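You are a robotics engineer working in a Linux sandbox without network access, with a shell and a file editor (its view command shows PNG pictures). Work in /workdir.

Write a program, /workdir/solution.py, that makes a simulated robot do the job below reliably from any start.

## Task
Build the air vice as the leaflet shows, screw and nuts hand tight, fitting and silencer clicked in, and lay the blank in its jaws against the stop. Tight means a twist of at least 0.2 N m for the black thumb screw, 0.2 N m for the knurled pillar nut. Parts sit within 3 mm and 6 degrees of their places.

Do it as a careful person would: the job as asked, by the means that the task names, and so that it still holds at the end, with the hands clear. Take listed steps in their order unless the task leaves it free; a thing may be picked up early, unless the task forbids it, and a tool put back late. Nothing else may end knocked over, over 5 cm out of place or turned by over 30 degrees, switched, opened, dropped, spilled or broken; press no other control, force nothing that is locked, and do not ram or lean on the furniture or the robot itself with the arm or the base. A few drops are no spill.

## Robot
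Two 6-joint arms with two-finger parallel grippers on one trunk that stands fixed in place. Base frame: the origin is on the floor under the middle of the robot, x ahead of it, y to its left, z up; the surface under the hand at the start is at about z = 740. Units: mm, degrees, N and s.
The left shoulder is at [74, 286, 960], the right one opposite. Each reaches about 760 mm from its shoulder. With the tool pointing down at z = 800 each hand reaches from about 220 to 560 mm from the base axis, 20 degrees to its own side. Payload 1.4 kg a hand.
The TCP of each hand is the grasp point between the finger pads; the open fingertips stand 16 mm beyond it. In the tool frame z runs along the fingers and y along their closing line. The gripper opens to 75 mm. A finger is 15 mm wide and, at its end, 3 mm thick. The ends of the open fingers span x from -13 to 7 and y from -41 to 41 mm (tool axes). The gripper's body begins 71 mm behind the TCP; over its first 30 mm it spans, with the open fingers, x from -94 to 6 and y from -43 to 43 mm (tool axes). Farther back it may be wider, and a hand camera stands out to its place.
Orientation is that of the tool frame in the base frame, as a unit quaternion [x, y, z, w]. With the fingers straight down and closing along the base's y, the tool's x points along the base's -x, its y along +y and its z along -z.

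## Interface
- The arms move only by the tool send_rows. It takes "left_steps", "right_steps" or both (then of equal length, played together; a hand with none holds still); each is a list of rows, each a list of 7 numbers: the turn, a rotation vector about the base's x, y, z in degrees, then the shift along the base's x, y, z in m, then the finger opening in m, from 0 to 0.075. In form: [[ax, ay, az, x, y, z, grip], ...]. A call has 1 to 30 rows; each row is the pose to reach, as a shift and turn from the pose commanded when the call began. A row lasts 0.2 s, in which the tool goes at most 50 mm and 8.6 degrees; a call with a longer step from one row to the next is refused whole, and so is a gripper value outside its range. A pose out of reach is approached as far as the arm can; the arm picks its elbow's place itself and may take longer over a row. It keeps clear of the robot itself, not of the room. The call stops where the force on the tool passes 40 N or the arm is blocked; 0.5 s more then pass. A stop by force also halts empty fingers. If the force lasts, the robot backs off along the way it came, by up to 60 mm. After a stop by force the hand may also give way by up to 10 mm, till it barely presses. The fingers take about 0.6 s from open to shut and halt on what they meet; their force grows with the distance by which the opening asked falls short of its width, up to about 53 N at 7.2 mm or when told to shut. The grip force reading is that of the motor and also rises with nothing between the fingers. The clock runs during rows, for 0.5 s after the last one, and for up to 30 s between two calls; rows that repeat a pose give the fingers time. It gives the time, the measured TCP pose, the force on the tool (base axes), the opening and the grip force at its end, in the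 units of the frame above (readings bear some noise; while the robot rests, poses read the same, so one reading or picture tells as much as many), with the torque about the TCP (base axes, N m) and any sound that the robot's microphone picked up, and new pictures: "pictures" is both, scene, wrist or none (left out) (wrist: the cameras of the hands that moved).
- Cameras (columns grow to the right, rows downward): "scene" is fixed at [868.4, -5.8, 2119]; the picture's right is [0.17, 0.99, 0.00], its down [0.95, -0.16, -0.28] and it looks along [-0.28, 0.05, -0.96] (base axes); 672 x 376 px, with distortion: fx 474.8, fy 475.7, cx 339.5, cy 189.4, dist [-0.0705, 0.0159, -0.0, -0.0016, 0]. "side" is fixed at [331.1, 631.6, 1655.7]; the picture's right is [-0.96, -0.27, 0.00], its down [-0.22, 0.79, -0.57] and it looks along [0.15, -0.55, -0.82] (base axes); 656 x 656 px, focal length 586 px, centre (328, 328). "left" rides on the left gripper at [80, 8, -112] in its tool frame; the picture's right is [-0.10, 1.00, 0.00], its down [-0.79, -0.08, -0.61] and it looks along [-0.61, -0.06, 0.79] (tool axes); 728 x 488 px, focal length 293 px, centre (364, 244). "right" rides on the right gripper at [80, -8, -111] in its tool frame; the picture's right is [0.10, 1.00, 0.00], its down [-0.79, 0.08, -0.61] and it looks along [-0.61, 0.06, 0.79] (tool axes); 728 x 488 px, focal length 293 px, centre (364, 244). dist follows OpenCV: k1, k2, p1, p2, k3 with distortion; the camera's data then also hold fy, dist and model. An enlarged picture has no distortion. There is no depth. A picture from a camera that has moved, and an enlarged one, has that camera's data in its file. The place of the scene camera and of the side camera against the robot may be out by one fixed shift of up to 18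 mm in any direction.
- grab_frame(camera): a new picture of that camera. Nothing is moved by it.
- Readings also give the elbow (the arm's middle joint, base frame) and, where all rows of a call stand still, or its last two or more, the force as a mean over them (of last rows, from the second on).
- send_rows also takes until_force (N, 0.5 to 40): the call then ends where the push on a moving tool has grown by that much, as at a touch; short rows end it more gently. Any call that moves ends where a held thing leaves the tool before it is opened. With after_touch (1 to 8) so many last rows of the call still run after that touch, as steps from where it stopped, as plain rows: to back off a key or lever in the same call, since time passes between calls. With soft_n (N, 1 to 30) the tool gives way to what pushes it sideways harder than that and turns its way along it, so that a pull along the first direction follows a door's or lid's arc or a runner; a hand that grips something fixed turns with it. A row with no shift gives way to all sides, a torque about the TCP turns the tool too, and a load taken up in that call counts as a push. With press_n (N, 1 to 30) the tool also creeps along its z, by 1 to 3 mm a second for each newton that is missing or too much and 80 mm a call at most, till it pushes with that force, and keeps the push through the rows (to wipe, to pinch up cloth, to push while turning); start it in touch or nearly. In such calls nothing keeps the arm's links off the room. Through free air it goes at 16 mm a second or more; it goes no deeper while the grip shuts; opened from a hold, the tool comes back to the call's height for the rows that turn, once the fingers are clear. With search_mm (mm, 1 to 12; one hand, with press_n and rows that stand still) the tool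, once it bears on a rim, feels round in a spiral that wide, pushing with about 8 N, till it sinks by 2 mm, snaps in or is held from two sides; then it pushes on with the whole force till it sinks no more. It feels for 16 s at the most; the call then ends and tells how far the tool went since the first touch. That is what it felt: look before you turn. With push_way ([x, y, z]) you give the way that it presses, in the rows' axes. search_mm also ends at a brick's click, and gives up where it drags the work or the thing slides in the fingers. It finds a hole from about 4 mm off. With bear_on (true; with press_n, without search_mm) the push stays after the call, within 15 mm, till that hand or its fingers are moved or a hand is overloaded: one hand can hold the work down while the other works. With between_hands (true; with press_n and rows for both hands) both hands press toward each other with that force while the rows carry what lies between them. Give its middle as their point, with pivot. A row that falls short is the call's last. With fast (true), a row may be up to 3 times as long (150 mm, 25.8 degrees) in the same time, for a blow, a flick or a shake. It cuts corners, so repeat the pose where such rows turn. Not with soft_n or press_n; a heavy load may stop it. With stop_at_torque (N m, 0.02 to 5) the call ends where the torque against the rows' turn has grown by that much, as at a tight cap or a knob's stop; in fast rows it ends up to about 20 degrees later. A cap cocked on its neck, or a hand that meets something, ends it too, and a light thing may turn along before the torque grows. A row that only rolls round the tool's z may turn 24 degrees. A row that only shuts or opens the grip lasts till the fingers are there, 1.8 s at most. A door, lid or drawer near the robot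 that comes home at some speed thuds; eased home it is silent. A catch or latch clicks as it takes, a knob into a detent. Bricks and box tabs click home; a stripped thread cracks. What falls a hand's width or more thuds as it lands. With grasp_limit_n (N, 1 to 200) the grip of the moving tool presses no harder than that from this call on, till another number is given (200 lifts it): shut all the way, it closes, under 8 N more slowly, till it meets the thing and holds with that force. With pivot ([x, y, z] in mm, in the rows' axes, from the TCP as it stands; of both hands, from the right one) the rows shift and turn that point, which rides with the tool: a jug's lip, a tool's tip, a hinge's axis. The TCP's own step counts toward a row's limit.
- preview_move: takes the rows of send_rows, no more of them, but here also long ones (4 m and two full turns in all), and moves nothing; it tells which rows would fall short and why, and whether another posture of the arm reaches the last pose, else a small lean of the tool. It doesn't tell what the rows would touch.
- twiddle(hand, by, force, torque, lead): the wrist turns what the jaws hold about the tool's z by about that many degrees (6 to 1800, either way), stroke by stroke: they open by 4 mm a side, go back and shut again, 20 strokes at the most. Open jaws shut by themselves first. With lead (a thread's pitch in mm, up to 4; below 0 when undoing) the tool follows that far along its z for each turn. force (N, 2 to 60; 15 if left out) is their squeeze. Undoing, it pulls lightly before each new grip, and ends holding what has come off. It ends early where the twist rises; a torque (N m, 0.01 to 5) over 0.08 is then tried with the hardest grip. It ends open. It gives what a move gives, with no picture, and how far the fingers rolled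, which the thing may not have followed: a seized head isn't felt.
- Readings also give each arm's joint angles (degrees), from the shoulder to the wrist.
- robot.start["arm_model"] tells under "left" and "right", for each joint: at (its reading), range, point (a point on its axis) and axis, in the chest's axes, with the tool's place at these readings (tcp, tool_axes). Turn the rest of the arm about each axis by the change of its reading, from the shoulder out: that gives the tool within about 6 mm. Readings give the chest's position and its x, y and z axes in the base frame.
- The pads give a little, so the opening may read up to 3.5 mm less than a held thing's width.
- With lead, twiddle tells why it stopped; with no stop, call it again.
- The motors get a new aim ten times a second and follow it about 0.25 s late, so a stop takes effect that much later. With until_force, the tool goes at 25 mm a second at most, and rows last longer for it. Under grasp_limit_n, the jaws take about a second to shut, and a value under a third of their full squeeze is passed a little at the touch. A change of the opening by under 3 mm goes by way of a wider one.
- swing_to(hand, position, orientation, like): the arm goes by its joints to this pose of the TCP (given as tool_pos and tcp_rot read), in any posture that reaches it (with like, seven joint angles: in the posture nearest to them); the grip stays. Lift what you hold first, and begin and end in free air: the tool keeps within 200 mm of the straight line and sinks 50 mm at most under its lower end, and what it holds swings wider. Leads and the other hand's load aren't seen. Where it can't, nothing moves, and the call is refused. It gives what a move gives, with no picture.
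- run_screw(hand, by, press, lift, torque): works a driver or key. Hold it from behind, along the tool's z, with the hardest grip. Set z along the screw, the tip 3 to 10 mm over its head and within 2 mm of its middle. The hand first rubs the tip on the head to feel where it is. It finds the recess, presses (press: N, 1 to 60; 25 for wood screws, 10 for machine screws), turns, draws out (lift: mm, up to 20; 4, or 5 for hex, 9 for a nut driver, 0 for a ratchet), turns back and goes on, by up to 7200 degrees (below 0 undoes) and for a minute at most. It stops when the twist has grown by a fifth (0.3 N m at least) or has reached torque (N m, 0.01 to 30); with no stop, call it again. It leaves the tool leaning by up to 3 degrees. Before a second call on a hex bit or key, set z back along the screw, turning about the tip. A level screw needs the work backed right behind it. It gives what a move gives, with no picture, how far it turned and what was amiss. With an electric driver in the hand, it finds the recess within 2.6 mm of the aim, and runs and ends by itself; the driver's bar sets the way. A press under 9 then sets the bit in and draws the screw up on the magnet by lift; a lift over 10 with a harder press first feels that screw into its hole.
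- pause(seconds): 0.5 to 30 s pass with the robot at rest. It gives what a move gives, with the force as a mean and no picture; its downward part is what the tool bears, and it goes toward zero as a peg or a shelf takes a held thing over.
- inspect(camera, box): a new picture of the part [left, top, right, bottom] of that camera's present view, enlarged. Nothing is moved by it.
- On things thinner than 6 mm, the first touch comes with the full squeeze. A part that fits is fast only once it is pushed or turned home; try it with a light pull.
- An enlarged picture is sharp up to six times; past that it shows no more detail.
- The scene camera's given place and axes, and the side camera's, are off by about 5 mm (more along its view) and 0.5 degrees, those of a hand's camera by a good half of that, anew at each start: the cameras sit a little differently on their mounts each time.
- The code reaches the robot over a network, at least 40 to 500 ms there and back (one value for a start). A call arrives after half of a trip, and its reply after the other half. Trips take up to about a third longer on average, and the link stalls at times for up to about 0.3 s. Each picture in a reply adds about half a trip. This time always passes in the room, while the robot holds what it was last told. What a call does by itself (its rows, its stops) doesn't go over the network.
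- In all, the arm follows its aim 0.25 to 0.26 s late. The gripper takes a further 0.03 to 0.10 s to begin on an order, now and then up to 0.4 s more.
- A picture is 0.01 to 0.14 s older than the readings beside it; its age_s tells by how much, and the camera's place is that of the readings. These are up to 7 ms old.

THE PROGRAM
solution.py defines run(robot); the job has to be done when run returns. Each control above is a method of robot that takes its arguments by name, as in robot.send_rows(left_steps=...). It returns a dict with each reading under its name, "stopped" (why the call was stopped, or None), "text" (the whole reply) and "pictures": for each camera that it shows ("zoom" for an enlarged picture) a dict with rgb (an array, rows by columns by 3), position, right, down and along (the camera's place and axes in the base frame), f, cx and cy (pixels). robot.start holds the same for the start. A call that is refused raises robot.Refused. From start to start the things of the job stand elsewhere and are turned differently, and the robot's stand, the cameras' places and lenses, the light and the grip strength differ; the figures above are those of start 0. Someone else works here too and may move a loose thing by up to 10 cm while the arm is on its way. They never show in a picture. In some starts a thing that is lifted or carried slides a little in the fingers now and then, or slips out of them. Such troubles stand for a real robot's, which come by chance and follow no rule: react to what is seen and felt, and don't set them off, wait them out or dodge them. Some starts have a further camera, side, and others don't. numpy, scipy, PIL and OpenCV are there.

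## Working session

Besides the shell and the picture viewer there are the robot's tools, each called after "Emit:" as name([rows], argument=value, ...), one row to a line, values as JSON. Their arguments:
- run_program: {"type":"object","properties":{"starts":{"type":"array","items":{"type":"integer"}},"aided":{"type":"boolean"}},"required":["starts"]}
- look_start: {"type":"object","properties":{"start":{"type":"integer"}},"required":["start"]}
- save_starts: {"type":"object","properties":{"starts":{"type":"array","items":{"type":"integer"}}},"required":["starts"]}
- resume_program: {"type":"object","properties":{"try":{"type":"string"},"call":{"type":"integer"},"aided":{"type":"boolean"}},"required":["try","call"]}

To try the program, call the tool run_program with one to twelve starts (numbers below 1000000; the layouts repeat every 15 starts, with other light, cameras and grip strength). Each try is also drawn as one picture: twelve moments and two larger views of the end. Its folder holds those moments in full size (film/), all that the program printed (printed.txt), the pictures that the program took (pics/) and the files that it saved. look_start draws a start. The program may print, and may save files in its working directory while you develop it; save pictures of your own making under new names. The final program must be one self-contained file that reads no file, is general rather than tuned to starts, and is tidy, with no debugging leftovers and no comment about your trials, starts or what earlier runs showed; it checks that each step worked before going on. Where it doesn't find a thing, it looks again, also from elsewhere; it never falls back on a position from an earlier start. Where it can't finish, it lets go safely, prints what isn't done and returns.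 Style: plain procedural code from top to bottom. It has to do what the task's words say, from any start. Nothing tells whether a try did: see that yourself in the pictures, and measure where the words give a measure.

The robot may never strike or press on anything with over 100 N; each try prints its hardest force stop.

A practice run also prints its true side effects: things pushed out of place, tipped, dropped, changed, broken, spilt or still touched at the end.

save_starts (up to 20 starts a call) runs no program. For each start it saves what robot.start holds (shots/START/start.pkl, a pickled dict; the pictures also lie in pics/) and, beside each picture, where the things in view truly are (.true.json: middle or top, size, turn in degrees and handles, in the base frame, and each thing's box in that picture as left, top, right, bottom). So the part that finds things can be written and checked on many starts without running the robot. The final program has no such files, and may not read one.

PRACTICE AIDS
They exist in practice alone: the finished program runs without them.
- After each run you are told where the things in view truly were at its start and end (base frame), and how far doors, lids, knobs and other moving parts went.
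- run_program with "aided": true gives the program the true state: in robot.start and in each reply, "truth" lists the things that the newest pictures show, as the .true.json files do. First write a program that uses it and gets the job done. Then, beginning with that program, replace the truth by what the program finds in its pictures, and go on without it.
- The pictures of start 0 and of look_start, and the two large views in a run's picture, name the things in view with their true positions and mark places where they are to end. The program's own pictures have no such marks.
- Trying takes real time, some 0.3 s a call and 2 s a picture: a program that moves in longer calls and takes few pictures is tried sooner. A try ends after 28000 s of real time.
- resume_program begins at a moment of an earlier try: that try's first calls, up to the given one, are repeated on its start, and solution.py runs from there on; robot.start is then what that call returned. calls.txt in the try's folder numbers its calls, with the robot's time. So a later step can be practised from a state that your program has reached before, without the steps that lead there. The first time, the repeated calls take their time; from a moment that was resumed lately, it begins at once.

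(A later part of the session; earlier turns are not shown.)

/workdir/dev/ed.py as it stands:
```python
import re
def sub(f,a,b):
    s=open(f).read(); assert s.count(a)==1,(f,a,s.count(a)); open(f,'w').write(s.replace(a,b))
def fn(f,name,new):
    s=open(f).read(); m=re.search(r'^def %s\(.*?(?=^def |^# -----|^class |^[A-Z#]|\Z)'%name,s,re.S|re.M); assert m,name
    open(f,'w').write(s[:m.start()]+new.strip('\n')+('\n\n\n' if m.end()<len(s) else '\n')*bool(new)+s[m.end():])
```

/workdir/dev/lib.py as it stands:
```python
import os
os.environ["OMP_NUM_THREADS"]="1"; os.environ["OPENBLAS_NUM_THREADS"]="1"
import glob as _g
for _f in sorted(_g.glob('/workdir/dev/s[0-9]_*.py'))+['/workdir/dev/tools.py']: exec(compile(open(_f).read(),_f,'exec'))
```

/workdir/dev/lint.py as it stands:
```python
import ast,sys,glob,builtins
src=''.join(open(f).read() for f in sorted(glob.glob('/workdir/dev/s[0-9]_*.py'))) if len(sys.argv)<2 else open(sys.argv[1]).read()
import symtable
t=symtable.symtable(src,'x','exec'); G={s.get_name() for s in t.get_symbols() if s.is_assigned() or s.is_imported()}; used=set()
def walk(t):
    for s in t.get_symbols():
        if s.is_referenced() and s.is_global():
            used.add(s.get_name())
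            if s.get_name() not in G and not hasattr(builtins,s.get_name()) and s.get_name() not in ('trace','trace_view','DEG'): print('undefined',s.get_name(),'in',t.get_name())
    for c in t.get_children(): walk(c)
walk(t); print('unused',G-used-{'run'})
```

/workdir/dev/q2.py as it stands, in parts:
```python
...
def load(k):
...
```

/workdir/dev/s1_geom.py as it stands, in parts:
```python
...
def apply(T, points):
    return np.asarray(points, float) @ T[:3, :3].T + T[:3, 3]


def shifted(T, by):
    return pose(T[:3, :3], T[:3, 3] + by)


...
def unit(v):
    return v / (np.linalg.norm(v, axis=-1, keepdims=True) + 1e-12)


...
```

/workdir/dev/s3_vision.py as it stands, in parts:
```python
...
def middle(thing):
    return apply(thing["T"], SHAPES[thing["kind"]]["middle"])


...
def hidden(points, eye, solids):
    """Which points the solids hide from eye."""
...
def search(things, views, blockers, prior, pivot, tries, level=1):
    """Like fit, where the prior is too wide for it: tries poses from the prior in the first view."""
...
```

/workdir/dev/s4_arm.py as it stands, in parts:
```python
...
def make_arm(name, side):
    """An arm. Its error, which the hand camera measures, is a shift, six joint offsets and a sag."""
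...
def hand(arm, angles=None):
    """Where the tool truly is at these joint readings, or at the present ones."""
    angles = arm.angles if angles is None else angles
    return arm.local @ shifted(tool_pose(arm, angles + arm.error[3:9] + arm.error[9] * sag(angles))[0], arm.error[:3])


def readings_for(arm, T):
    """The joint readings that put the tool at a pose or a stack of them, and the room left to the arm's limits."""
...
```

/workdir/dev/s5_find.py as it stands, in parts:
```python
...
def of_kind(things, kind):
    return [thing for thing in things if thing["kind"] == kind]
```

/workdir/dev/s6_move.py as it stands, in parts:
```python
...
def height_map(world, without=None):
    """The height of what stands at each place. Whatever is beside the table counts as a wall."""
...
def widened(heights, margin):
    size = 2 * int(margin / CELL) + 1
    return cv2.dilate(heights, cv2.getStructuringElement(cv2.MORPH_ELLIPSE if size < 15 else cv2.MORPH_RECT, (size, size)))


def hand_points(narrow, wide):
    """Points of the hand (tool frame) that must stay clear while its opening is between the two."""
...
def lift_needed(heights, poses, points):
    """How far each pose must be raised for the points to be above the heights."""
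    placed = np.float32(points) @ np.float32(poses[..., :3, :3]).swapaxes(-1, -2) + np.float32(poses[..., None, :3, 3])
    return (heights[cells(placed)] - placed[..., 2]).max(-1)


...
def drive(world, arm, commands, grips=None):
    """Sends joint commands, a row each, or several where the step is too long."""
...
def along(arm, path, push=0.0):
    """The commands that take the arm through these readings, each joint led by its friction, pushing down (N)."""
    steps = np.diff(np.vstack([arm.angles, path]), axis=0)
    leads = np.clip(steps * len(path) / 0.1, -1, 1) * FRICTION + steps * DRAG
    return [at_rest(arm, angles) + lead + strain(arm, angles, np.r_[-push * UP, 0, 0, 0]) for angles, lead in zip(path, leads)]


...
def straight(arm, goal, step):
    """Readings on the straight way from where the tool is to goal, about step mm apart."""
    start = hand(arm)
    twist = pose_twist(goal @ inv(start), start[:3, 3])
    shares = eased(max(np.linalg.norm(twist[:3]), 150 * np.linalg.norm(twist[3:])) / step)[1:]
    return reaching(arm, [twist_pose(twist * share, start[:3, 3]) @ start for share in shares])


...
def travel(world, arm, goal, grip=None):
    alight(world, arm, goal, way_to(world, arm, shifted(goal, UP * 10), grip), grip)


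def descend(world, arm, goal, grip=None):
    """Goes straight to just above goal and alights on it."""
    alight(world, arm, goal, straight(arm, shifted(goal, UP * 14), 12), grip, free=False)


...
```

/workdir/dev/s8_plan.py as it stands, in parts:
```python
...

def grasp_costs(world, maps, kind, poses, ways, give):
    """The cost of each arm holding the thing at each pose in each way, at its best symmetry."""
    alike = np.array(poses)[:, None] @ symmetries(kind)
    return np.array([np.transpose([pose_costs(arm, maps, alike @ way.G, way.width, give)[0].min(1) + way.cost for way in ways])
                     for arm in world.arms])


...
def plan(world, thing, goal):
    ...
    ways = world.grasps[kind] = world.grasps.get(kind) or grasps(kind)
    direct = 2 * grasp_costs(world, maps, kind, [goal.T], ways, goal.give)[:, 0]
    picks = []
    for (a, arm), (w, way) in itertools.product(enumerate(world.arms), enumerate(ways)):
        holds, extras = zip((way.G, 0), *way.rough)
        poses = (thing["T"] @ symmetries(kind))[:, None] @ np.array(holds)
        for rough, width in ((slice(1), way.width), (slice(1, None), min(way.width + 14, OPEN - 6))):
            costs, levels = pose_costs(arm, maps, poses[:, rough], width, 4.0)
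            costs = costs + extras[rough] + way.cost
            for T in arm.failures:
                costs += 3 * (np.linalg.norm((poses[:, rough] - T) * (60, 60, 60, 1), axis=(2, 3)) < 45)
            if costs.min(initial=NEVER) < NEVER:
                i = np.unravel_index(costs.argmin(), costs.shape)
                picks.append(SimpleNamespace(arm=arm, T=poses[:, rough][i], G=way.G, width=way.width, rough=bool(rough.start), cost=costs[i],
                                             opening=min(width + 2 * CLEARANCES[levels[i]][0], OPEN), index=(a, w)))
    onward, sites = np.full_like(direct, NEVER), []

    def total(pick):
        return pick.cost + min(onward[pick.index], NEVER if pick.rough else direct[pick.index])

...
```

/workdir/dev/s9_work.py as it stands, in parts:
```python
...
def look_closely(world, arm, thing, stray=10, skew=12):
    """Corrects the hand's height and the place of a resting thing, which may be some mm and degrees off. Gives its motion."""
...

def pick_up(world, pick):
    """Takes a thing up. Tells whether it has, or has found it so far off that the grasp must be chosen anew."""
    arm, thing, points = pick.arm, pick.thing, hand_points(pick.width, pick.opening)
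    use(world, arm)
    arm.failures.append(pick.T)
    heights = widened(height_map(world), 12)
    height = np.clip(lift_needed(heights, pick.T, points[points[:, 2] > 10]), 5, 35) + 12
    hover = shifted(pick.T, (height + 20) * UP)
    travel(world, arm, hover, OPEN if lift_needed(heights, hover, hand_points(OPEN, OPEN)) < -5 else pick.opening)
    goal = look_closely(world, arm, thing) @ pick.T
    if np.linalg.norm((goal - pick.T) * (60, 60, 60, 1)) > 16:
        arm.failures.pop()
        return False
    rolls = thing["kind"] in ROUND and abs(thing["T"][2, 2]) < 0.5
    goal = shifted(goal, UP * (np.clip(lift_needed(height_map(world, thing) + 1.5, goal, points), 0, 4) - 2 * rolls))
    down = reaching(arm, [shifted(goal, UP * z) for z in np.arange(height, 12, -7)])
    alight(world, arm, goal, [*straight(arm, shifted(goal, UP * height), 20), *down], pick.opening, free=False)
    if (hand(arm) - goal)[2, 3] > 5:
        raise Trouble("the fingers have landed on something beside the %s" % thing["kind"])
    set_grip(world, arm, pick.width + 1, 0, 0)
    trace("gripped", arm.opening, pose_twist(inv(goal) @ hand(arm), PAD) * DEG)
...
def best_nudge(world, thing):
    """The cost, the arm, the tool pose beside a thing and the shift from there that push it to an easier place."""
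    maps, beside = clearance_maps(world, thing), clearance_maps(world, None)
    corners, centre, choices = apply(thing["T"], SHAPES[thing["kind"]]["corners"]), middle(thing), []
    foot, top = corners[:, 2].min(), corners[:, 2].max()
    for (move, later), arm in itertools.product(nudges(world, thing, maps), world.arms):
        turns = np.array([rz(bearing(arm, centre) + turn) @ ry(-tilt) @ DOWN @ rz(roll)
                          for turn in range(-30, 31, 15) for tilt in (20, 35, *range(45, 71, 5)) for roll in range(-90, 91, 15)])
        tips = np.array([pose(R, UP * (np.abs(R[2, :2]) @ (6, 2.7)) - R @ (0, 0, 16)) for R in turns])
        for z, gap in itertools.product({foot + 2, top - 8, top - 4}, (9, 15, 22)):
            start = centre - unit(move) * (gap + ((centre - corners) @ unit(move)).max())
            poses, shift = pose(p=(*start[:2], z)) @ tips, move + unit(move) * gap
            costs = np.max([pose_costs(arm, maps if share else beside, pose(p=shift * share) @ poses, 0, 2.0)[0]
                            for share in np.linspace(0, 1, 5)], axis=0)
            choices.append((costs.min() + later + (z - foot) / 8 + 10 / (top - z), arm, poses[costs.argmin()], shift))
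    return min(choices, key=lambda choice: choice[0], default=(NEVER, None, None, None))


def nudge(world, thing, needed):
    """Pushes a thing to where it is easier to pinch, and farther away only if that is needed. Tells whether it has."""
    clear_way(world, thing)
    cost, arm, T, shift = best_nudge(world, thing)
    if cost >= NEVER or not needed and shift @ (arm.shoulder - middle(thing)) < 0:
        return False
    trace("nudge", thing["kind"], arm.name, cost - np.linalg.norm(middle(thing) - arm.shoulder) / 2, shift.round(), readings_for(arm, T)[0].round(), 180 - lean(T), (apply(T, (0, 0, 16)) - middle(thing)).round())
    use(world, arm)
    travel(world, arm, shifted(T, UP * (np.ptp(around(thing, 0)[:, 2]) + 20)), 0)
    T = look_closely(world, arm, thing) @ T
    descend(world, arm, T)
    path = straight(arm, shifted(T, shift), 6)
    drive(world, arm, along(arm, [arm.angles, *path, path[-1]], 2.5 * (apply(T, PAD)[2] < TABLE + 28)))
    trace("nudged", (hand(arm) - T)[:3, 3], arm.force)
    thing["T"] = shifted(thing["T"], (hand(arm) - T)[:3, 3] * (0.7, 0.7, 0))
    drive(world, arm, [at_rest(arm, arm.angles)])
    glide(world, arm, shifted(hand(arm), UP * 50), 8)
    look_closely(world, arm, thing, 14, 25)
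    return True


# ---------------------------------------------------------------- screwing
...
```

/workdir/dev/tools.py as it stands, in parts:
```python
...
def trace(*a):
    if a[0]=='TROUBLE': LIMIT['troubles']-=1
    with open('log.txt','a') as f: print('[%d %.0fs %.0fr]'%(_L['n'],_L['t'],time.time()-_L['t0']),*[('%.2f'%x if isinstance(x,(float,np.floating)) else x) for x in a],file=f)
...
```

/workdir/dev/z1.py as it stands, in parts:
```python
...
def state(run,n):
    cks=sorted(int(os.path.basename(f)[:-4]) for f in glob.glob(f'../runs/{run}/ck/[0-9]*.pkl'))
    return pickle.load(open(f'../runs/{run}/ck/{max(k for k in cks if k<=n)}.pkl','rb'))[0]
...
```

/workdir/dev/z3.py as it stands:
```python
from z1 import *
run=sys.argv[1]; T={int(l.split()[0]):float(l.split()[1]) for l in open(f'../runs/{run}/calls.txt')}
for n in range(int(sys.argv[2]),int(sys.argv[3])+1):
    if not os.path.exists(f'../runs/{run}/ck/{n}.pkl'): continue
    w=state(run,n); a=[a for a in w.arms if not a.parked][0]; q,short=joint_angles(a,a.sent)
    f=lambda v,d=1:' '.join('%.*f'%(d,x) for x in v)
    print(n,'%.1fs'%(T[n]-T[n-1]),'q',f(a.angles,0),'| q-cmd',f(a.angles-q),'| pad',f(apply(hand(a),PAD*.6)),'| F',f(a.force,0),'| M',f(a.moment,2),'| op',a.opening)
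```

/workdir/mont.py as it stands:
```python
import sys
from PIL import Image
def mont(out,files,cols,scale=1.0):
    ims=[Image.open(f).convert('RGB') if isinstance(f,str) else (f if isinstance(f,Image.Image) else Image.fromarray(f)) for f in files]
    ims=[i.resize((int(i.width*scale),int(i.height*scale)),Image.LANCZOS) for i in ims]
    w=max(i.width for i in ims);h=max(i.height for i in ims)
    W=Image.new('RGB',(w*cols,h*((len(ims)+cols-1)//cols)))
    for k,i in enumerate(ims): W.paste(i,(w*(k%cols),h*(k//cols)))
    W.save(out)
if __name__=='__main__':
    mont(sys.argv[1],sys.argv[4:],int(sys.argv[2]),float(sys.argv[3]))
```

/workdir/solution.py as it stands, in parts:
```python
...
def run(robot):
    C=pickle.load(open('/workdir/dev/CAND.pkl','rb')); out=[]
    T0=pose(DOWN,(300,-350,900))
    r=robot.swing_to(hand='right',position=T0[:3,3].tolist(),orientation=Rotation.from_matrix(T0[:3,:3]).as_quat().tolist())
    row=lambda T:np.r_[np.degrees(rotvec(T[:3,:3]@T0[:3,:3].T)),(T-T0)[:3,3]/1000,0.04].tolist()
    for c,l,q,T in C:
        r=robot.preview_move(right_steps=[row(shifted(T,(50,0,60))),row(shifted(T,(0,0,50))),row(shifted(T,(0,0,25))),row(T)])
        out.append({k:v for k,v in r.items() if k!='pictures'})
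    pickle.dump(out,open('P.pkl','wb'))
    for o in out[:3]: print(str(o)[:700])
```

```bash
cd /workdir/dev; python3 - <<'E'
from lib import *
C=pickle.load(open('CAND.pkl','rb')); P=pickle.load(open('../runs/051_start56/P.pkl','rb'))
arm=make_arm('right',-1); seen=set()
def gap(pts):
    d=np.maximum(np.maximum(np.array([-79,-433,798])-pts,pts-np.array([163,433,860])),0); return np.linalg.norm(d,axis=1).min()
for (c,l,q,T),p in zip(C,P):
    hp=hand_points(40,40)
    cam=gap(apply(T,[(87,0,-118)])); body=gap(apply(T,hp[(hp[:,2]>-95)]))
    t=p['text']; key=re.sub(r'[\d.]+','N',t)
    sh=np.linalg.norm((apply(T,(87,0,-118))-arm.shoulder)[:2])
    print('%.1f'%c,l,q.round().astype(int),'cam %.0f body %.0f camshoulder %.0f'%(cam,body,sh),t[:300] if key not in seen else t[:70]); seen.add(key)
E
```

```text
5.2 2 [-26  17 148  24  -8 -37] cam 15 body 20 camshoulder 120 every row is in reach
5.4 2 [-21  13 152  18   0 -17] cam 20 body 23 camshoulder 80 every row is in reach
6.7 0 [ -9  14 154  16  10 -19] cam 24 body 13 camshoulder 79 every row is in reach
6.9 3 [-17  22 143  27   4 -13] cam 32 body 33 camshoulder 95 every row is in reach
7.1 0 [-17  16 151  20   2 -28] cam 24 body 14 camshoulder 99 every row is in reach
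8.6 1 [-14  14 152  18  11   6] cam 19 body 16 camshoulder 66 right hand would fall short: row 2 (row 2: the arm would meet the robot's body; short by 13.0 mm and 0.0 degrees; another posture of the arm reaches the last pose)
9.1 1 [  4  12 159  10  19 -22] cam 23 body 5 camshoulder 80 right hand would fall short: row 3 (row 3: the arm would meet the robot's body; short by 24.0 mm and 0.0 degrees; no clear posture reaches the last pose from here; it does with the tool turned by [-14.0, 5.0, -2.0] degrees about the base axes)
9.1 1 [-10  19 147  23  12  -4] cam 28 body 32 camshoulder 80 every row is in reach
9.1 1 [-21  25 140  32  -4 -33] cam 27 body 30 camshoulder 132 every row is in reach
9.5 1 [  7  17 155  15  19 -32] cam 34 body 3 camshoulder 108 right hand would fall short: row 2, 3, 4 (row 2: the arm would meet the robot's body; short by 7.0 mm and 0.0 degrees; no clear posture reaches the last pose from here; it does with the tool turned by [-10.0, 11.0, -3.0] degrees about the base axes)
9.5 2 [-14  31 135  36   7 -10] cam 39 body 40 camshoulder 115 every row is in reach
10.1 0 [-16  16 149  22   2 -27] cam 26 body 25 camshoulder 105 every row is in reach
10.3 1 [-22  30 135  36  -1 -19] cam 35 body 39 camshoulder 123 every row is in reach
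10.6 1 [-26  22 143  28  -6 -23] cam 26 body 30 camshoulder 106 every row is in reach
11.4 1 [  9  22 151  20  18 -43] cam 42 body 2 camshoulder 138 right hand would fall short: row 2, 3, 4 (row 2: the arm would meet th
11.8 0 [ -2  14 154  17  10 -42] cam 31 body 5 camshoulder 128 right hand would fall short: row 2, 3, 4 (row 2: the arm would meet th
12.2 1 [-12  23 142  28  14  10] cam 27 body 27 camshoulder 89 every row is in reach
13.1 0 [-39  28 139  31 -13  -7] cam 29 body 1 camshoulder 96 right hand would fall short: row 2, 3, 4 (row 2: the arm would meet the robot's body; short by 8.0 mm and 0.0 degrees; no clear posture reaches the last pose from here; it does with the tool turned by [-12.0, 8.0, 4.0] degrees about the base axes)
13.4 1 [-18  39 127  44   2 -16] cam 43 body 46 camshoulder 142 every row is in reach
13.9 0 [  6  26 145  26  18 -30] cam 41 body 14 camshoulder 124 every row is in reach
14.1 1 [ 13  24 150  25  16 -68] cam 72 body 4 camshoulder 190 right hand would fall short: row 2, 3, 4 (row 2: the arm would meet th
14.5 0 [ -7   5 162   8   8 -33] cam 16 body 0 camshoulder 96 right hand would fall short: row 2, 3, 4 (row 2: the arm would meet th
14.8 0 [ 17  28 149  21  26 -33] cam 42 body 0 camshoulder 120 right hand would fall short: row 2, 3, 4 (row 2: the arm would meet the robot's body; short by 13.0 mm and 0.0 degrees; no clear posture reaches the last pose from here; it does with the tool turned by [-15.0, -2.0, 3.0] degrees about the base axes)
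14.9 0 [ -9  12 154  21   1 -64] cam 22 body 0 camshoulder 171 right hand would fall short: row 2, 3, 4 (row 2: the arm would meet th
15.1 0 [-39  31 136  34  -9   7] cam 37 body 0 camshoulder 108 right hand would fall short: row 2, 3, 4 (row 2: the arm would meet the robot's body; short by 13.0 mm and 0.0 degrees; no clear posture reaches the last pose from here; it does with the tool turned by [1.0, 14.0, 5.0] degrees about the base axes)
15.1 0 [ -8  29 137  33  14  -1] cam 35 body 38 camshoulder 102 every row is in reach
16.0 0 [ -15   14  151   31   -6 -102] cam 68 body 2 camshoulder 233 right hand would fall short: row 2, 3, 4 (row 2: the arm would meet th
16.9 0 [ -4  17 149  30   2 -90] cam 70 body 7 camshoulder 224 right hand would fall short: row 2, 3, 4 (row 2: the arm would meet th
17.1 0 [ 11  25 148  25  17 -55] cam 57 body 4 camshoulder 169 right hand would fall short: row 2, 3, 4 (row 2: the arm would meet th
19.2 0 [ -3  17 151  32  31 101] cam 75 body 0 camshoulder 194 right hand would fall short: row 2, 3, 4 (row 2: the arm would meet the robot's body; short by 10.0 mm and 0.0 degrees; no clear posture reaches the last pose from here; it does with the tool turned by [2.0, 25.0, -16.0] degrees about the base axes)
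19.2 0 [-13  13 152  25  23  71] cam 45 body 0 camshoulder 162 right hand would fall short: row 2, 3, 4 (row 2: the arm would meet th
19.8 0 [-12  16 149  31  24  89] cam 77 body 0 camshoulder 191 right hand would fall short: row 2, 3, 4 (row 2: the arm would meet th
```

```bash
cd /workdir/dev; python3 - <<'E'
from ed import *
sub('s9_work.py','''def pick_up(world, pick):''','''def step_aside(world, arm, T, thing):
    """The least free shift of the tool pose T that shows a thing to the hand's camera, if it is hidden from there."""
    corners = apply(thing["T"], SHAPES[thing["kind"]]["corners"])
    upper, others = corners[corners[:, 2] > middle(thing)[2]], [other for other in world.things if other is not thing]
    eye, heights = (T @ arm.camera)[:3, 3], widened(height_map(world), 5)
    if hidden(upper, eye, others).mean() > 0.6:
        for shift in sorted(np.mgrid[-60:61:20, -60:61:20, 20:61:20].reshape(3, -1).T, key=np.linalg.norm):
            way = np.array([shifted(T, shift * (share, share, 1) - 20 * UP) for share in (0.3, 0.6, 1)])
            free = lift_needed(heights, way, hand_points(0, OPEN)).max() < 0 and readings_for(arm, way)[1].min() > 3
            if free and not hidden(upper, eye + shift * (0.75, 0.75, 1), others).any():
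                return shift
    return np.zeros(3)


def pick_up(world, pick):''')
sub('s9_work.py','''    hover = shifted(pick.T, (height + 20) * UP)
    travel(''','''    hover = shifted(pick.T, (height + 20) * UP)
    aside = step_aside(world, arm, hover, thing)
    hover, height = shifted(hover, aside), height + aside[2]
    if aside.any():
        trace("aside", aside)
    travel(''')
E
python3 - <<'E'
exec(open('z1.py').read().split("if __name")[0])
import lib; lib.trace=lambda *a:None
for run,n in (('050_start56',649),('050_start56',672),('046_start26',764)):
    w=state(run,n); arm=w.arms[1]; th=of_kind(w.things,'fitting')[0]; t=time.time()
    s=step_aside(w,arm,hand(arm),th); print(s,time.time()-t,readings_for(arm,shifted(hand(arm),s))[0].round())
for run in sorted(glob.glob('../runs/0[45][089]_*')):
    run=os.path.basename(run)
    if run<'048': continue
    for l in open(f'../runs/{run}/log.txt'):
        m=re.match(r'\[(\d+) .*?\] closely (\w+) (\S+) (\d+)',l)
        if not m: continue
        w=state(run,int(m[1])); arm=[a for a in w.arms if not a.parked][0]
        th=min(of_kind(w.things,m[2]),key=lambda t:np.linalg.norm(middle(t)-hand(arm)[:3,3]))
        c=apply(th['T'],SHAPES[m[2]]['corners']); h=hidden(c[c[:,2]>middle(th)[2]],(hand(arm)@arm.camera)[:3,3],[o for o in w.things if o is not th]).mean()
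        if h>0.3: print(run,m[1],m[2],m[3],m[4],'%.2f'%h,step_aside(w,arm,hand(arm),th))
E
cd ..; W=130 dev/G 050_start42 222 331 vice bearings alight group height | cut -c1-120 | head -90
```

```text
[40  0 40] 0.06625223159790039 [-24.   7. 132.  49. -10. -32.]
[40  0 40] 0.061902523040771484 [-21.   6. 132.  49.  -9. -33.]
[20  0 20] 0.0247802734375 [-20.   5. 139.  41.  -2. -16.]
050_start33 71 dowel 0.55 82 0.44 [0. 0. 0.]
050_start35 258 keeper 0.90 178 0.50 [0. 0. 0.]
050_start42 444 keeper 0.81 101 0.50 [0. 0. 0.]
050_start42 471 keeper 0.79 34 0.50 [0. 0. 0.]
050_start42 473 keeper 0.92 123 0.50 [0. 0. 0.]
050_start42 475 keeper 0.82 143 0.50 [0. 0. 0.]
050_start42 950 nut 0.69 147 0.31 [0. 0. 0.]
050_start56 650 fitting 0.00 0 1.00 [40  0 40]
050_start56 673 fitting 0.00 0 1.00 [40  0 40]
050_start56 748 fitting 0.00 0 1.00 [40  0 40]
050_start56 795 fitting 0.00 0 1.00 [40 20 20]
050_start56 842 fitting 0.00 0 1.00 [40  0 40]
222 DONE screw
222 plan slider left pick 0.14 direct 0.27 0.27 via 1000.00 tilt 30.32 J3 87.47
224 closely slider 0.92 461 [-1.56 2.81 0.03 0.61 0.56 0.]
226 gripped 39.50 [-0.26 0.28 -1.14 0.05 -0.18 -0.14]
227 site True 0.27 [597. 94. 762.] gap 9
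231 held slider 0.82 413 [0.15 0. 0.11 -0. 0.02 -0.02]
232 peck 0 [0.1 1.6 5.9] early 0
233 bear 1 0.00 [4.3 -0.5 3.6] [-1.9 1.3 1.5]
234 peck 1 [-1.5 -0. 2.9] early 0
235 bear 1 0.00 [-0.6 1.2 0.4] [-8.3 2.8 -1.2]
240 HOME? slider 0.86 423 [-1.76 -0.22 -0.03 0.01 0.02 0.08]
244 HOME? slider 0.94 509 [-1.79 -0.42 0.13 -0.04 0.24 0.27]
248 HOME? slider 0.86 552 [-2.1 -0.32 0.23 0.04 -0.14 0.2]
248 plan slider left pick 0.13 direct 0.27 0.27 via 1000.00 tilt 30.06 J3 71.34
250 closely slider 0.90 429 [0.41 -0.12 -0.19 0.03 0.15 -0.12]
252 gripped 39.80 [0.13 0.2 0.25 0.16 0.05 -0.01]
253 site True 0.27 [597. 94. 762.] gap 9
257 held slider 0.90 379 [0.42 0. -0.21 -0.08 -0.03 -0.04]
258 peck 0 [1.4 1.6 5.9] early 0
259 bear 1 0.00 [1.4 -0.6 3.7] [-1.9 0.8 0.4]
260 peck 1 [-0.3 -1.3 3.1] early 0
261 bear 1 0.00 [-1.2 0.5 0.5] [-7.3 2.3 -0.2]
266 HOME? slider 0.91 399 [-1.78 -0.15 -0.11 0.01 0.02 0.05]
270 HOME? slider 0.91 520 [-1.77 -0.36 0.02 0.06 0.11 0.02]
274 HOME? slider 0.86 553 [-2.18 -0.4 0.31 0.06 -0.15 0.19]
274 plan slider left pick 0.13 direct 0.27 0.27 via 1000.00 tilt 30.08 J3 71.47
276 closely slider 0.89 429 [0.43 0.14 -0.56 0.07 0.15 -0.13]
278 gripped 39.80 [1.75 -1. 0.85 0.14 0.13 0.04]
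279 site True 0.27 [597. 94. 762.] gap 9
283 held slider 0.86 371 [0.36 -0.05 -0.51 0.07 -0.08 -0.]
284 peck 0 [1.5 1.4 6.] early 0
285 bear 1 0.00 [2.2 -1.2 3.4] [-4.8 0.5 0.4]
286 peck 1 [-0.2 -0.4 3.3] early 0
287 bear 1 0.00 [-0.2 -0. 0.5] [-0.3 -0.3 0.7]
292 HOME? slider 0.91 400 [-1.05 -0.16 -0.03 0.01 0.07 -0.06]
296 HOME? slider 0.93 508 [-1.03 -0.49 0.23 -0.09 0.31 0.09]
300 HOME? slider 0.88 554 [-1.35 -0.28 0.22 0. -0.16 -0.06]
300 plan slider left pick 0.13 direct 0.27 0.27 via 1000.00 tilt 30.03 J3 71.30
302 closely slider 0.84 419 [0.1 0.55 -0.55 0.15 0.05 -0.12]
304 gripped 39.80 [-1.62 0.2 -0.85 0.06 -0.28 -0.07]
305 site True 0.27 [597. 94. 762.] gap 9
309 held slider 0.83 411 [-0.19 -0.01 -0.1 0.06 0.06 -0.11]
310 peck 0 [0.3 0.4 4.] early 0
311 bear 1 0.00 [-0.2 0.5 0.6] [-7.4 4.5 -0.5]
313 TROUBLE the slider does not sit right
331 HOME? slider 0.90 536 [0.11 0.14 0.05 -0.01 -0.08 -0.04]
331 DONE slider
331 plan keeper left pick 0.89 direct 2.70 2.70 via 1000.00 tilt 40.00 J3 136.57
```

```bash
cd /workdir; W=130 dev/G 050_start42 348 490 vice bearings group height True | cut -c1-125 | grep -v " alight"; python3 mont.py v/m.png 1 0.45 runs/050_start42/o/043*again* runs/050_start42/o/046*again*; ls runs/050_start42/o | grep again
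```

```text
348 HOME? keeper 0.90 150 [0.29 0.5 0.23 -0.49 0.05 0.43]
348 DONE keeper
348 nudge keeper left 20.14 [-7. -26. 0.] [-7. 78. 55. -11. 9. -89.] 55.00 [8. 32. -1.]
350 closely keeper 0.95 275 [-0.32 0.15 -3.3 0.23 -0.07 -0.03]
352 nudged [-2.14 -7.89 -2.57] [-5.9 3.4 4.]
355 closely keeper 0.96 244 [1.05 4.16 1.13 0.17 -0.12 -0.08]
355 nudge keeper left 20.11 [-7. -26. 0.] [-7. 78. 55. -11. 9. -89.] 55.00 [8. 32. -1.]
357 closely keeper 0.95 270 [0.59 2.26 -3.49 0.06 0.02 0.19]
359 nudged [-2.43 -6.02 -2.67] [-8.3 4.6 4.]
362 closely keeper 0.94 241 [1.61 1.86 1.46 0.04 -0.15 -0.18]
362 nudge keeper left 19.94 [-7. -26. 0.] [-7. 78. 55. -11. 9. -89.] 55.00 [8. 32. -1.]
364 closely keeper 0.95 273 [0.22 2.21 -3.73 -0.07 0.13 0.15]
366 nudged [-2.12 -6.67 -2.33] [-1.6 2.9 3.]
369 closely keeper 0.95 241 [0.97 2.62 1.59 -0. -0.07 -0.09]
369 nudge keeper left 19.93 [-7. -26. 0.] [-7. 78. 55. -11. 9. -89.] 55.00 [8. 32. -1.]
371 closely keeper 0.95 270 [1.75 2.35 -2.72 -0.01 -0.12 0.14]
373 nudged [-3.45 -7.33 -3.18] [-5.8 3.3 4.1]
376 closely keeper 0.95 241 [0.62 2.42 0.5 -0.01 0.09 -0.24]
376 nudge keeper left 19.93 [-7. -26. 0.] [-7. 78. 55. -11. 9. -89.] 55.00 [8. 32. -1.]
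378 closely keeper 0.95 270 [0.24 1.86 -3.47 -0. 0.11 0.12]
380 nudged [-1.23 -6.31 -2.39] [3.1 2.6 2.4]
383 closely keeper 0.95 240 [0.5 2.61 1.15 -0. -0.04 -0.16]
383 nudge keeper left 19.92 [-7. -26. 0.] [-7. 78. 55. -11. 9. -89.] 55.00 [8. 32. -1.]
385 closely keeper 0.95 270 [0.55 2.27 -3.42 0.03 0.03 0.25]
387 nudged [-2.33 -6.21 -2.76] [0. 2.1 2.5]
390 closely keeper 0.94 238 [1.48 2.3 1.35 -0.05 -0.16 -0.21]
390 nudge keeper left 19.93 [-7. -26. 0.] [-7. 78. 55. -11. 9. -89.] 55.00 [8. 32. -1.]
392 closely keeper 0.93 268 [0.86 2.02 -2.95 0.06 0.02 0.15]
394 nudged [-2.82 -7.17 -2.99] [-4.5 3.9 3.7]
397 closely keeper 0.95 242 [1.24 2.91 0.88 0. -0.01 -0.16]
397 nudge keeper left 18.74 [-7. -26. 0.] [-7. 78. 54. -11. 9. -89.] 55.00 [8. 32. -1.]
399 closely keeper 0.95 271 [0.25 2.33 -3.13 -0.04 0.18 0.27]
401 nudged [-3.25 -6.9 -2.69] [-8.4 4. 4.9]
404 closely keeper 0.95 241 [1.95 2.81 0.93 -0.08 -0.14 -0.2]
404 nudge keeper left 19.95 [-7. -26. 0.] [-7. 78. 55. -11. 9. -89.] 55.00 [8. 32. -1.]
406 closely keeper 0.95 270 [0.42 2.03 -3.51 0.11 0.11 0.19]
408 nudged [-2.82 -7.63 -2.51] [4.6 1.8 1.1]
411 closely keeper 0.95 241 [1.38 2.68 1.42 -0.04 -0.1 -0.27]
411 nudge keeper left 19.86 [-26. 7. 0.] [-15. 86. 41. -14. 17. 63.] 65.00 [38. -10. 6.]
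414 closely keeper 0.93 240 [0.93 -0.85 -3.03 -0.29 0.2 0.43]
416 nudged [-24.25 6.37 -0.32] [4.3 -1.8 1.3]
419 closely keeper 0.91 218 [-2.06 1.39 1.65 -0.11 -0.25 0.27]
419 TROUBLE the keeper is out of reach
437 examine ['keeper'] [741. 105. 745.] keeper 0.96 [741. 105. 744.] 178.92
437 nudge keeper left 7.08 [-33. 8. 0.] [-15. 79. 46. -3. -9. -72.] 55.00 [32. -8. 5.]
439 closely keeper 0.94 227 [2.63 0.33 -3.11 0.36 -0.06 0.21]
441 nudged [-31.47 9.2 -1.44] [-0.4 -0.5 2.2]
444 closely keeper 0.81 101 [-10.15 2.17 1.62 -0.06 0.14 -0.94]
444 plan keeper left pick 6.70 direct 2000.00 1.32 via 5.73 tilt 39.85 J3 37.77
446 closely keeper 0.91 231 [1.92 -0.33 -3.67 0.02 0.11 -0.37]
448 gripped 35.30 [-1.56 -1.67 1.06 0.19 -0.3 -0.04]
449 site False 5.62 [460. 30. 750.] gap 9
450 STOPPED stopped in row 1 (left hand): the held thing left the tool; the commanded pose is now the measured one
450 TROUBLE stopped in row 1 (left hand): the held thing left the tool; the commanded pose is now the measured one
463 plan keeper left rough pick 8.79 direct 2000.00 1.32 via 5.73 tilt 39.97 J3 46.77
463 nudge keeper left 7.66 [-26. 7. 0.] [-15. 75. 50. 1. -8. -73.] 50.00 [38. -11. 1.]
466 closely keeper 0.94 190 [0.29 1.06 -2.89 0.61 -0.2 0.24]
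468 nudged [-22.99 4.99 -1.14] [7.8 -1.1 -0.7]
471 closely keeper 0.79 34 [-18.49 12.5 -0.45 -0.11 0.1 16.12]
471 plan keeper left rough pick 6.92 direct 2000.00 1.32 via 5.73 tilt 39.93 J3 47.57
473 closely keeper 0.92 123 [13.18 -9.46 -2.93 -0.16 0.34 -18.33]
473 plan keeper left rough pick 10.77 direct 2000.00 1.32 via 5.73 tilt 39.62 J3 36.38
475 closely keeper 0.82 143 [2.42 -1.4 -0.99 -0.1 0.21 0.06]
477 gripped 35.00 [-3.16 0.66 -2.09 -0.05 -0.21 0.02]
478 site False 5.62 [460. 30. 740.] gap 9
480 held keeper 0.92 310 [-0.79 -0.16 1.71 0.04 -0.25 -0.22]
481 peck 0 [2. 2.5 2.3] early 0
483 plan keeper left pick 0.06 direct 1.32 1.32 via 1000.00 tilt 20.00 J3 86.61
485 closely keeper 0.99 303 [0.31 -4. -0.19 -0.72 0.16 -0.4]
487 gripped 47.30 [-0.47 1.64 -0.41 -0.1 -0.26 0.05]
0326_45_again.jpg
0432_71_again.jpg
0463_77_again.jpg
0889_115_again.jpg
```

View /workdir/v/m.png

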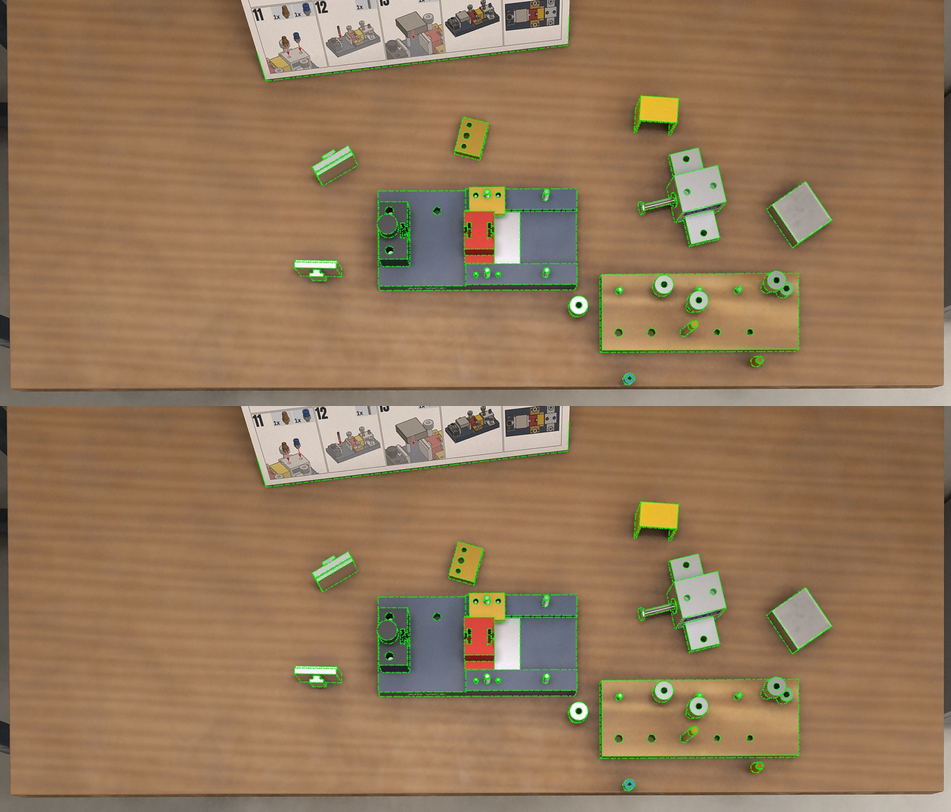

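```bash
cd /workdir/dev; python3 - <<'E'
from ed import *
sub('s9_work.py','''    T = look_closely(world, arm, thing) @ T
    descend(world, arm, T)
    path = straight(arm, shifted(T, shift), 6)
    drive(world, arm, along(arm, [arm.angles, *path, path[-1]], 2.5 * (apply(T, PAD)[2] < TABLE + 28)))
    trace("nudged", (hand(arm) - T)[:3, 3], arm.force)
''','''    aim = T = look_closely(world, arm, thing) @ T
    descend(world, arm, T)
    before = middle(thing)
    for _ in range(2):
        short = (shift - (hand(arm) - T)[:3, 3]) @ unit(shift)
        if short > 5:
            aim = shifted(aim, unit(shift) * (short if aim is T else min(short, 20)))
            path = straight(arm, aim, 6)
            drive(world, arm, along(arm, [arm.angles, *path, path[-1]], 2.5 * (apply(T, PAD)[2] < TABLE + 28)))
            trace("nudged", (hand(arm) - T)[:3, 3], arm.force)
''')
sub('s9_work.py','''    look_closely(world, arm, thing, 14, 25)
    return True''','''    look_closely(world, arm, thing, 14, 25)
    if np.linalg.norm(middle(thing) - before) > 6:
        arm.failures.pop()
    return True''')
sub('s9_work.py','''    use(world, arm)
    travel(world, arm, shifted(T, UP * (np.ptp''','''    use(world, arm)
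    arm.failures.append(T)
    travel(world, arm, shifted(T, UP * (np.ptp''')
sub('s9_work.py','''                            for share in np.linspace(0, 1, 5)], axis=0)''','''                            for share in np.linspace(0, 1, 5)], axis=0) + retry_costs(arm, poses)''')
sub('s8_plan.py','''            costs = costs + extras[rough] + way.cost
            for T in arm.failures:
                costs += 3 * (np.linalg.norm((poses[:, rough] - T) * (60, 60, 60, 1), axis=(2, 3)) < 45)
''','''            costs = costs + extras[rough] + way.cost + retry_costs(arm, poses[:, rough])
''')
sub('s8_plan.py','''def grasp_costs(''','''def retry_costs(arm, poses):
    """The extra cost of tool poses that are much like those with which the arm has failed."""
    return sum(3 * (np.linalg.norm((poses - T) * (60, 60, 60, 1), axis=(-2, -1)) < 45) for T in arm.failures)


def grasp_costs(''')
E
cd ..; W=130 dev/G 050_start42 862 900 vice bearings group | cut -c1-125; cd dev; python3 z3.py 050_start42 871 877; cd ..;  W=130 dev/G 050_start42 1172 1229 vice bearings group height alight | cut -c1-125
```

```text
864 HOME? nut 0.74 231 [-0.16 0.19 0.1 -0.08 -0.18 0.]
864 stroke left 215 tilt 10.00 43 7.50
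868 alight [-3.5 1.7 -11.4 0.6 1.5 -0.1] J3 36 True
871 alight [4.4 -1.3 12.2 0.7 -0.6 -0.] J3 41 False
871 left 7.50 False
872 alight [37.7 -15.5 5.3 -8.6 -3.4 104.4] J3 36 True
875 alight [45.8 -1.7 9.8 4. -10.8 -0.1] J3 34 False
875 left 7.50 False
876 STOPPED stopped in row 1 (left hand): the force on the tool passed its limit at 40 N (the readings are from after the sto
876 TROUBLE stopped in row 1 (left hand): the force on the tool passed its limit at 40 N (the readings are from after the sto
889 stroke left 215 tilt 10.00 43 7.50
891 alight [1.9 -2. 0.3 -0.2 -0.3 -0.] J3 35 True
894 alight [3.9 -0.7 6.3 -0.5 -1.1 -0.] J3 41 False
894 left 7.50 False
895 alight [-1.5 1.3 -2.2 0.1 0.5 0.] J3 35 True
898 alight [0. -0.8 2.4 -0.1 -0.2 -0.1] J3 41 False
899 turned 215 0.02 [-0.9 0.2 1.1] 24.90 [-3.3 1.2 1.3]
900 left 6.75 True
871 4.7s q -22 65 36 78 -8 -108 | q-cmd -0.3 1.7 -6.1 4.6 -0.8 -0.2 | pad 549.9 82.5 828.4 | F -7 3 -0 | M -0.02 -0.06 0.00 | op 42.6
872 1.3s q -23 67 27 77 -8 -108 | q-cmd 1.1 4.1 -9.1 9.8 -10.6 -103.7 | pad 583.2 67.5 851.5 | F -15 6 -4 | M -0.49 -1.03 -0.02 | op 42.6
875 2.1s q -23 73 21 78 -15 -108 | q-cmd -1.0 6.1 -13.8 -0.1 -7.8 -0.6 | pad 590.6 81.8 825.9 | F -16 8 -4 | M -0.52 -1.02 -0.05 | op 42.6
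877 4.2s q 14 3 100 79 1 1 | q-cmd -1.1 2.8 -4.5 3.5 0.4 -1.0 | pad 296.8 351.1 987.5 | F 6 -1 2 | M 0.05 0.07 0.04 | op 42.6
1172 HOME? pin 0.92 136 [0.97 0.83 -1.11 -0.01 0.42 -0.]
1172 DONE pin
1172 plan blank right pick 0.34 direct 2000.00 1.66 via 5.93 tilt 31.98 J3 60.78
1177 closely blank 0.86 281 [-1.53 -1.91 -1.88 -2.07 2.27 -0.32]
1179 gripped 56.00 [-0.56 0.43 -0.62 0.15 -0.05 -0.13]
1180 site False 5.93 [460. -10. 740.] gap 9
1183 held blank 0.96 284 [0.12 -0.02 0.09 0.02 -0.16 -0.09]
1184 peck 0 [-0.6 0.4 0.7] early 0
1186 plan blank left pick 0.13 direct 1.66 1.66 via 1000.00 tilt 30.00 J3 100.37
1191 closely blank 0.83 260 [0.97 -3.19 1.5 -0.51 0.19 -0.29]
1193 gripped 56.00 [-0.74 -0.51 -0.45 0.22 0.03 -0.07]
1194 site True 1.47 [598. 152. 797.] gap 6.50
1198 held blank 0.97 324 [-0.03 -0.01 0.27 -0.07 0.33 0.09]
1199 peck 0 [0.6 0.9 4.9] early 0.23
1200 bear 1 0.00 [-2.4 0.5 -0.8] [-1.5 0.2 0.]
1205 HOME? blank 0.93 344 [0.19 -2.23 -0.67 0.09 0.07 -0.09]
1209 HOME? blank 0.93 331 [0.2 -2.47 -0.64 -0.06 -0.07 -0.08]
1213 HOME? blank 0.96 359 [1.5 -3. -1.37 -0.15 -0.53 -0.22]
1213 plan blank left pick 1.66 direct 1.66 1.66 via 1000.00 tilt 29.92 J3 78.72
1215 closely blank 0.98 269 [0.52 2.11 0.22 0.55 -0.14 0.01]
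1217 gripped 56.00 [0.53 0.12 -0.2 0.31 0.03 -0.04]
1218 site True 1.47 [598. 152. 797.] gap 6.50
1222 held blank 0.97 324 [0.36 0.01 -0.48 -0.06 0.56 0.1]
1223 peck 0 [-0.1 0.1 4.2] early 0
1224 bear 1 0.00 [-1.3 -0.5 0.5] [-3.4 0.5 0.7]
1229 HOME? blank 0.95 343 [-0.62 -0.29 -0.64 0.06 0.1 0.12]
1229 DONE blank
```

```bash
cd /workdir/dev; python3 lint.py; grep -n "retry_costs\|step_aside" s*.py | cut -c1-140; cat > ../solution.py <<'E'
def run(robot):
    def show(r): print([l for l in r['text'].split('\n') if not any(k in l for k in ('force:','moment','opening','elbow','chest','tcp_rot','right_','truth'))], r['stopped'])
    show(robot.send_rows(left_steps=[[0,0,0,0.06*i,0.02*i,0,0.075] for i in range(1,9)],fast=True))
    show(robot.send_rows(left_steps=[[0,0,0,-0.02*i,0,0,0.075] for i in range(1,4)],fast=True))
    show(robot.send_rows(left_steps=[[0,0,0,x,0,0,0.075] for x in (0.03,0.06,0.09,0.12,0.09,0.06,0.03,0,0)],fast=True))
    show(robot.send_rows(left_steps=[[0,0,a,x,0,0,0.075] for x,a in ((0.03,0),(0.06,0),(0.09,0),(0.09,20),(0.09,40),(0.09,60),(0.06,60),(0.03,60),(0,60),(0,60))],fast=True))
E
cd ..; for r in runs/04[6-9]_* runs/050_*; do python3 - $r <<'E'
import re,sys
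out=[];cur=None
for l in open(sys.argv[1]+'/log.txt'):
    m=re.search(r'\] stroke (\w)\w+ (\d+) tilt (\d+)',l)
    if m: cur=[m[1],m[2],m[3],999,0]; out.append(cur); on=True
    if cur is not None:
        m=re.search(r'alight .* J3 (\d+)',l)
        if m: cur[3]=min(cur[3],int(m[1]))
        m=re.search(r'\] +left (\S+) False',l)
        if m and float(m[1])>0.4: cur[4]+=1
        if 'DONE' in l or 'TROUBLE' in l: cur=None
print(sys.argv[1][5:],' '.join('%s%s/%s/J%d/%d'%tuple(c) for c in out))
E
done
```

```text
unused {'PLATE'}
s8_plan.py:82:def retry_costs(arm, poses):
s8_plan.py:156:            costs = costs + extras[rough] + way.cost + retry_costs(arm, poses[:, rough])
s9_work.py:39:def step_aside(world, arm, T, thing):
s9_work.py:61:    aside = step_aside(world, arm, hover, thing)
s9_work.py:289:                            for share in np.linspace(0, 1, 5)], axis=0) + retry_costs(arm, poses)
046_start16 l120/45/J61/0 l45/55/J58/0 r80/55/J59/0 l110/35/J58/0 r130/40/J58/0
046_start19 l130/40/J60/0 l60/45/J55/0 l70/50/J44/0 l130/30/J59/0 l125/45/J50/0
046_start25 l125/30/J57/0 l75/40/J59/0 l80/45/J51/0 l210/10/J53/0 l220/10/J33/0
046_start26 l220/0/J63/0 r220/0/J66/0 r220/0/J79/0 r220/0/J99/0 r220/0/J110/0
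047_start18 l210/10/J56/0 l90/35/J57/0 l75/40/J54/0 l220/5/J57/0 l215/10/J49/0
047_start20 l210/10/J55/0 l65/35/J56/0 r95/45/J65/0 l210/10/J51/0 r215/10/J51/0
047_start27 l140/40/J59/0 l65/45/J55/0 r60/55/J53/0 l215/10/J37/1 l125/40/J52/0
047_start37 l210/10/J37/0 l75/45/J53/0 r70/50/J62/0 l210/10/J47/0 l135/40/J54/0
048_start15 l210/10/J48/0 l85/35/J55/0 l85/45/J56/0 l220/5/J50/0 l220/10/J41/0
048_start28 l215/5/J51/0 l100/30/J55/0 l75/40/J58/0 l220/0/J50/0 l220/10/J55/0
048_start52 l195/10/J38/0 l65/40/J59/0 r75/50/J57/0 l210/10/J47/0 l125/30/J50/0
048_start64 l130/40/J60/0 l60/45/J56/0 l55/50/J45/0 l140/35/J58/0 l90/40/J60/0
049_start21 l215/10/J60/0 l100/30/J53/0 l105/45/J53/0 l220/5/J60/0 l215/10/J53/0
049_start23 l215/5/J51/0 l95/30/J58/0 l90/40/J57/0 l215/0/J52/0 l210/10/J57/0
049_start32 l220/0/J63/0 r220/0/J65/0 r220/0/J77/0 r220/0/J98/0 r220/0/J109/0
049_start79 l130/40/J59/0 l60/45/J54/1 l60/50/J43/0 l130/30/J58/0 l125/45/J48/0
050_start31 l120/45/J61/0 l50/45/J46/0 r60/50/J56/0 l120/40/J57/0 r125/40/J60/0
050_start33 l215/10/J56/0 l90/35/J58/0 l75/40/J55/0 l215/5/J57/0 l220/10/J50/0
050_start35 l215/10/J55/0 l65/35/J57/0 r100/45/J61/0 l210/10/J51/0 r215/10/J51/0
050_start40 l130/35/J59/0 l75/45/J60/0 l75/45/J54/0 l205/10/J52/0 l220/10/J32/0
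050_start42 l130/30/J58/0 l65/45/J56/0 r70/55/J48/0 l215/10/J34/2 l215/10/J35/3 l125/40/J52/0
050_start44 l215/10/J58/0 l95/30/J54/0 l85/40/J54/0 l215/5/J59/0 l215/10/J52/0
050_start54 l210/10/J52/0 l90/35/J55/0 l95/45/J54/0 l215/5/J53/0 l215/10/J44/0
050_start56 l220/0/J63/0 r220/0/J66/0 r220/0/J79/0 r220/0/J99/0 r220/0/J110/0
```

Emit:
run_program(starts=[56], aided=true)

```text
start 56: the program ran to its end; ended at 5 s after 4 calls; force stops 0; side effects: none; picture: runs/052_start56/film.png
truly, at the start (base frame, mm): short dowel pin middle [512.0, -262.0, 755.0], turned 59.0 degrees; short dowel pin middle [460.0, -470.0, 755.0], turned -87.0 degrees; fixed jaw middle [251.0, 208.0, 756.0], turned -8.0 degrees; sliding jaw middle [343.0, 312.0, 756.0], turned -158.0 degrees; keeper strip middle [530.0, 247.0, 745.0], turned -27.0 degrees; stepped soft jaw middle [490.0, 115.0, 760.0], turned -44.0 degrees; keeper strip middle [526.0, 34.0, 745.0], turned -110.0 degrees; stepped soft jaw middle [313.0, 89.0, 760.0], turned 163.0 degrees; air cylinder middle [453.0, -377.0, 761.0], turned -89.0 degrees; rod guard middle [592.0, -399.0, 758.0], turned 178.0 degrees; orange tipped stop pin middle [257.0, -369.0, 777.0], turned -87.0 degrees; trial blank middle [537.0, -495.0, 750.0], turned -151.0 degrees; black thumb screw middle [369.0, -526.0, 773.0], turned -14.0 degrees; knurled pillar nut middle [267.0, -201.0, 758.0], turned 90.0 degrees; knurled pillar nut middle [310.0, -330.0, 774.0], turned -87.0 degrees; knurled pillar nut middle [314.0, -384.0, 774.0], turned -87.0 degrees
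truly, at the end (base frame, mm): short dowel pin middle [512.0, -262.0, 755.0], turned 59.0 degrees; short dowel pin middle [460.0, -470.0, 755.0], turned -87.0 degrees; fixed jaw middle [251.0, 208.0, 756.0], turned -8.0 degrees; sliding jaw middle [343.0, 312.0, 756.0], turned -158.0 degrees; keeper strip middle [530.0, 247.0, 745.0], turned -27.0 degrees; stepped soft jaw middle [490.0, 115.0, 760.0], turned -44.0 degrees; keeper strip middle [526.0, 34.0, 745.0], turned -110.0 degrees; stepped soft jaw middle [313.0, 89.0, 760.0], turned 163.0 degrees; air cylinder middle [453.0, -377.0, 761.0], turned -89.0 degrees; rod guard middle [592.0, -399.0, 758.0], turned 178.0 degrees; orange tipped stop pin middle [257.0, -369.0, 777.0], turned -87.0 degrees; trial blank middle [537.0, -495.0, 750.0], turned -151.0 degrees; black thumb screw middle [369.0, -526.0, 773.0], turned -14.0 degrees; knurled pillar nut middle [267.0, -201.0, 758.0], turned 90.0 degrees; knurled pillar nut middle [310.0, -330.0, 774.0], turned -87.0 degrees; knurled pillar nut middle [314.0, -384.0, 774.0], turned -87.0 degrees
['time_s: 1.3', 'left_tool_pos: [462.3, 391.3, 954.5]', 'left_joint angles: [-11.5, 43.2, 0.0, 50.6, 84.6, 90.4, -10.5]', 'left hand out of reach, approached as far as the arm can: row 3 (row 3: joint 4 at its end (1 is at the shoulder); short by 43.0 mm and 0.0 degrees)', "left joints allow a turn about the tool's z of: [110.0, -130.0]"] None
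['time_s: 2.6', 'left_tool_pos: [393.1, 389.1, 955.0]', 'left_joint angles: [-13.2, 28.8, 0.0, 74.6, 79.4, 90.4, -12.2]', "left joints allow a turn about the tool's z of: [110.0, -130.0]"] None
['time_s: 3.9', 'left_tool_pos: [465.7, 397.7, 956.7]', 'left_joint angles: [-12.1, 43.6, 0.0, 49.4, 84.5, 90.4, -11.7]', 'left hand out of reach, approached as far as the arm can: row 3 (row 3: joint 4 at its end (1 is at the shoulder); short by 29.0 mm and 0.0 degrees)', "left joints allow a turn about the tool's z of: [110.0, -130.0]"] None
['time_s: 4.8', 'left_tool_pos: [471.2, 398.3, 959.6]', 'left_joint angles: [-12.1, 44.0, 0.0, 48.0, 84.4, 90.4, -11.6]', 'left hand out of reach, approached as far as the arm can: row 1 (row 1: joint 4 at its end (1 is at the shoulder); short by 27.0 mm and 0.0 degrees)', "left joints allow a turn about the tool's z of: [110.0, -130.0]"] None
```

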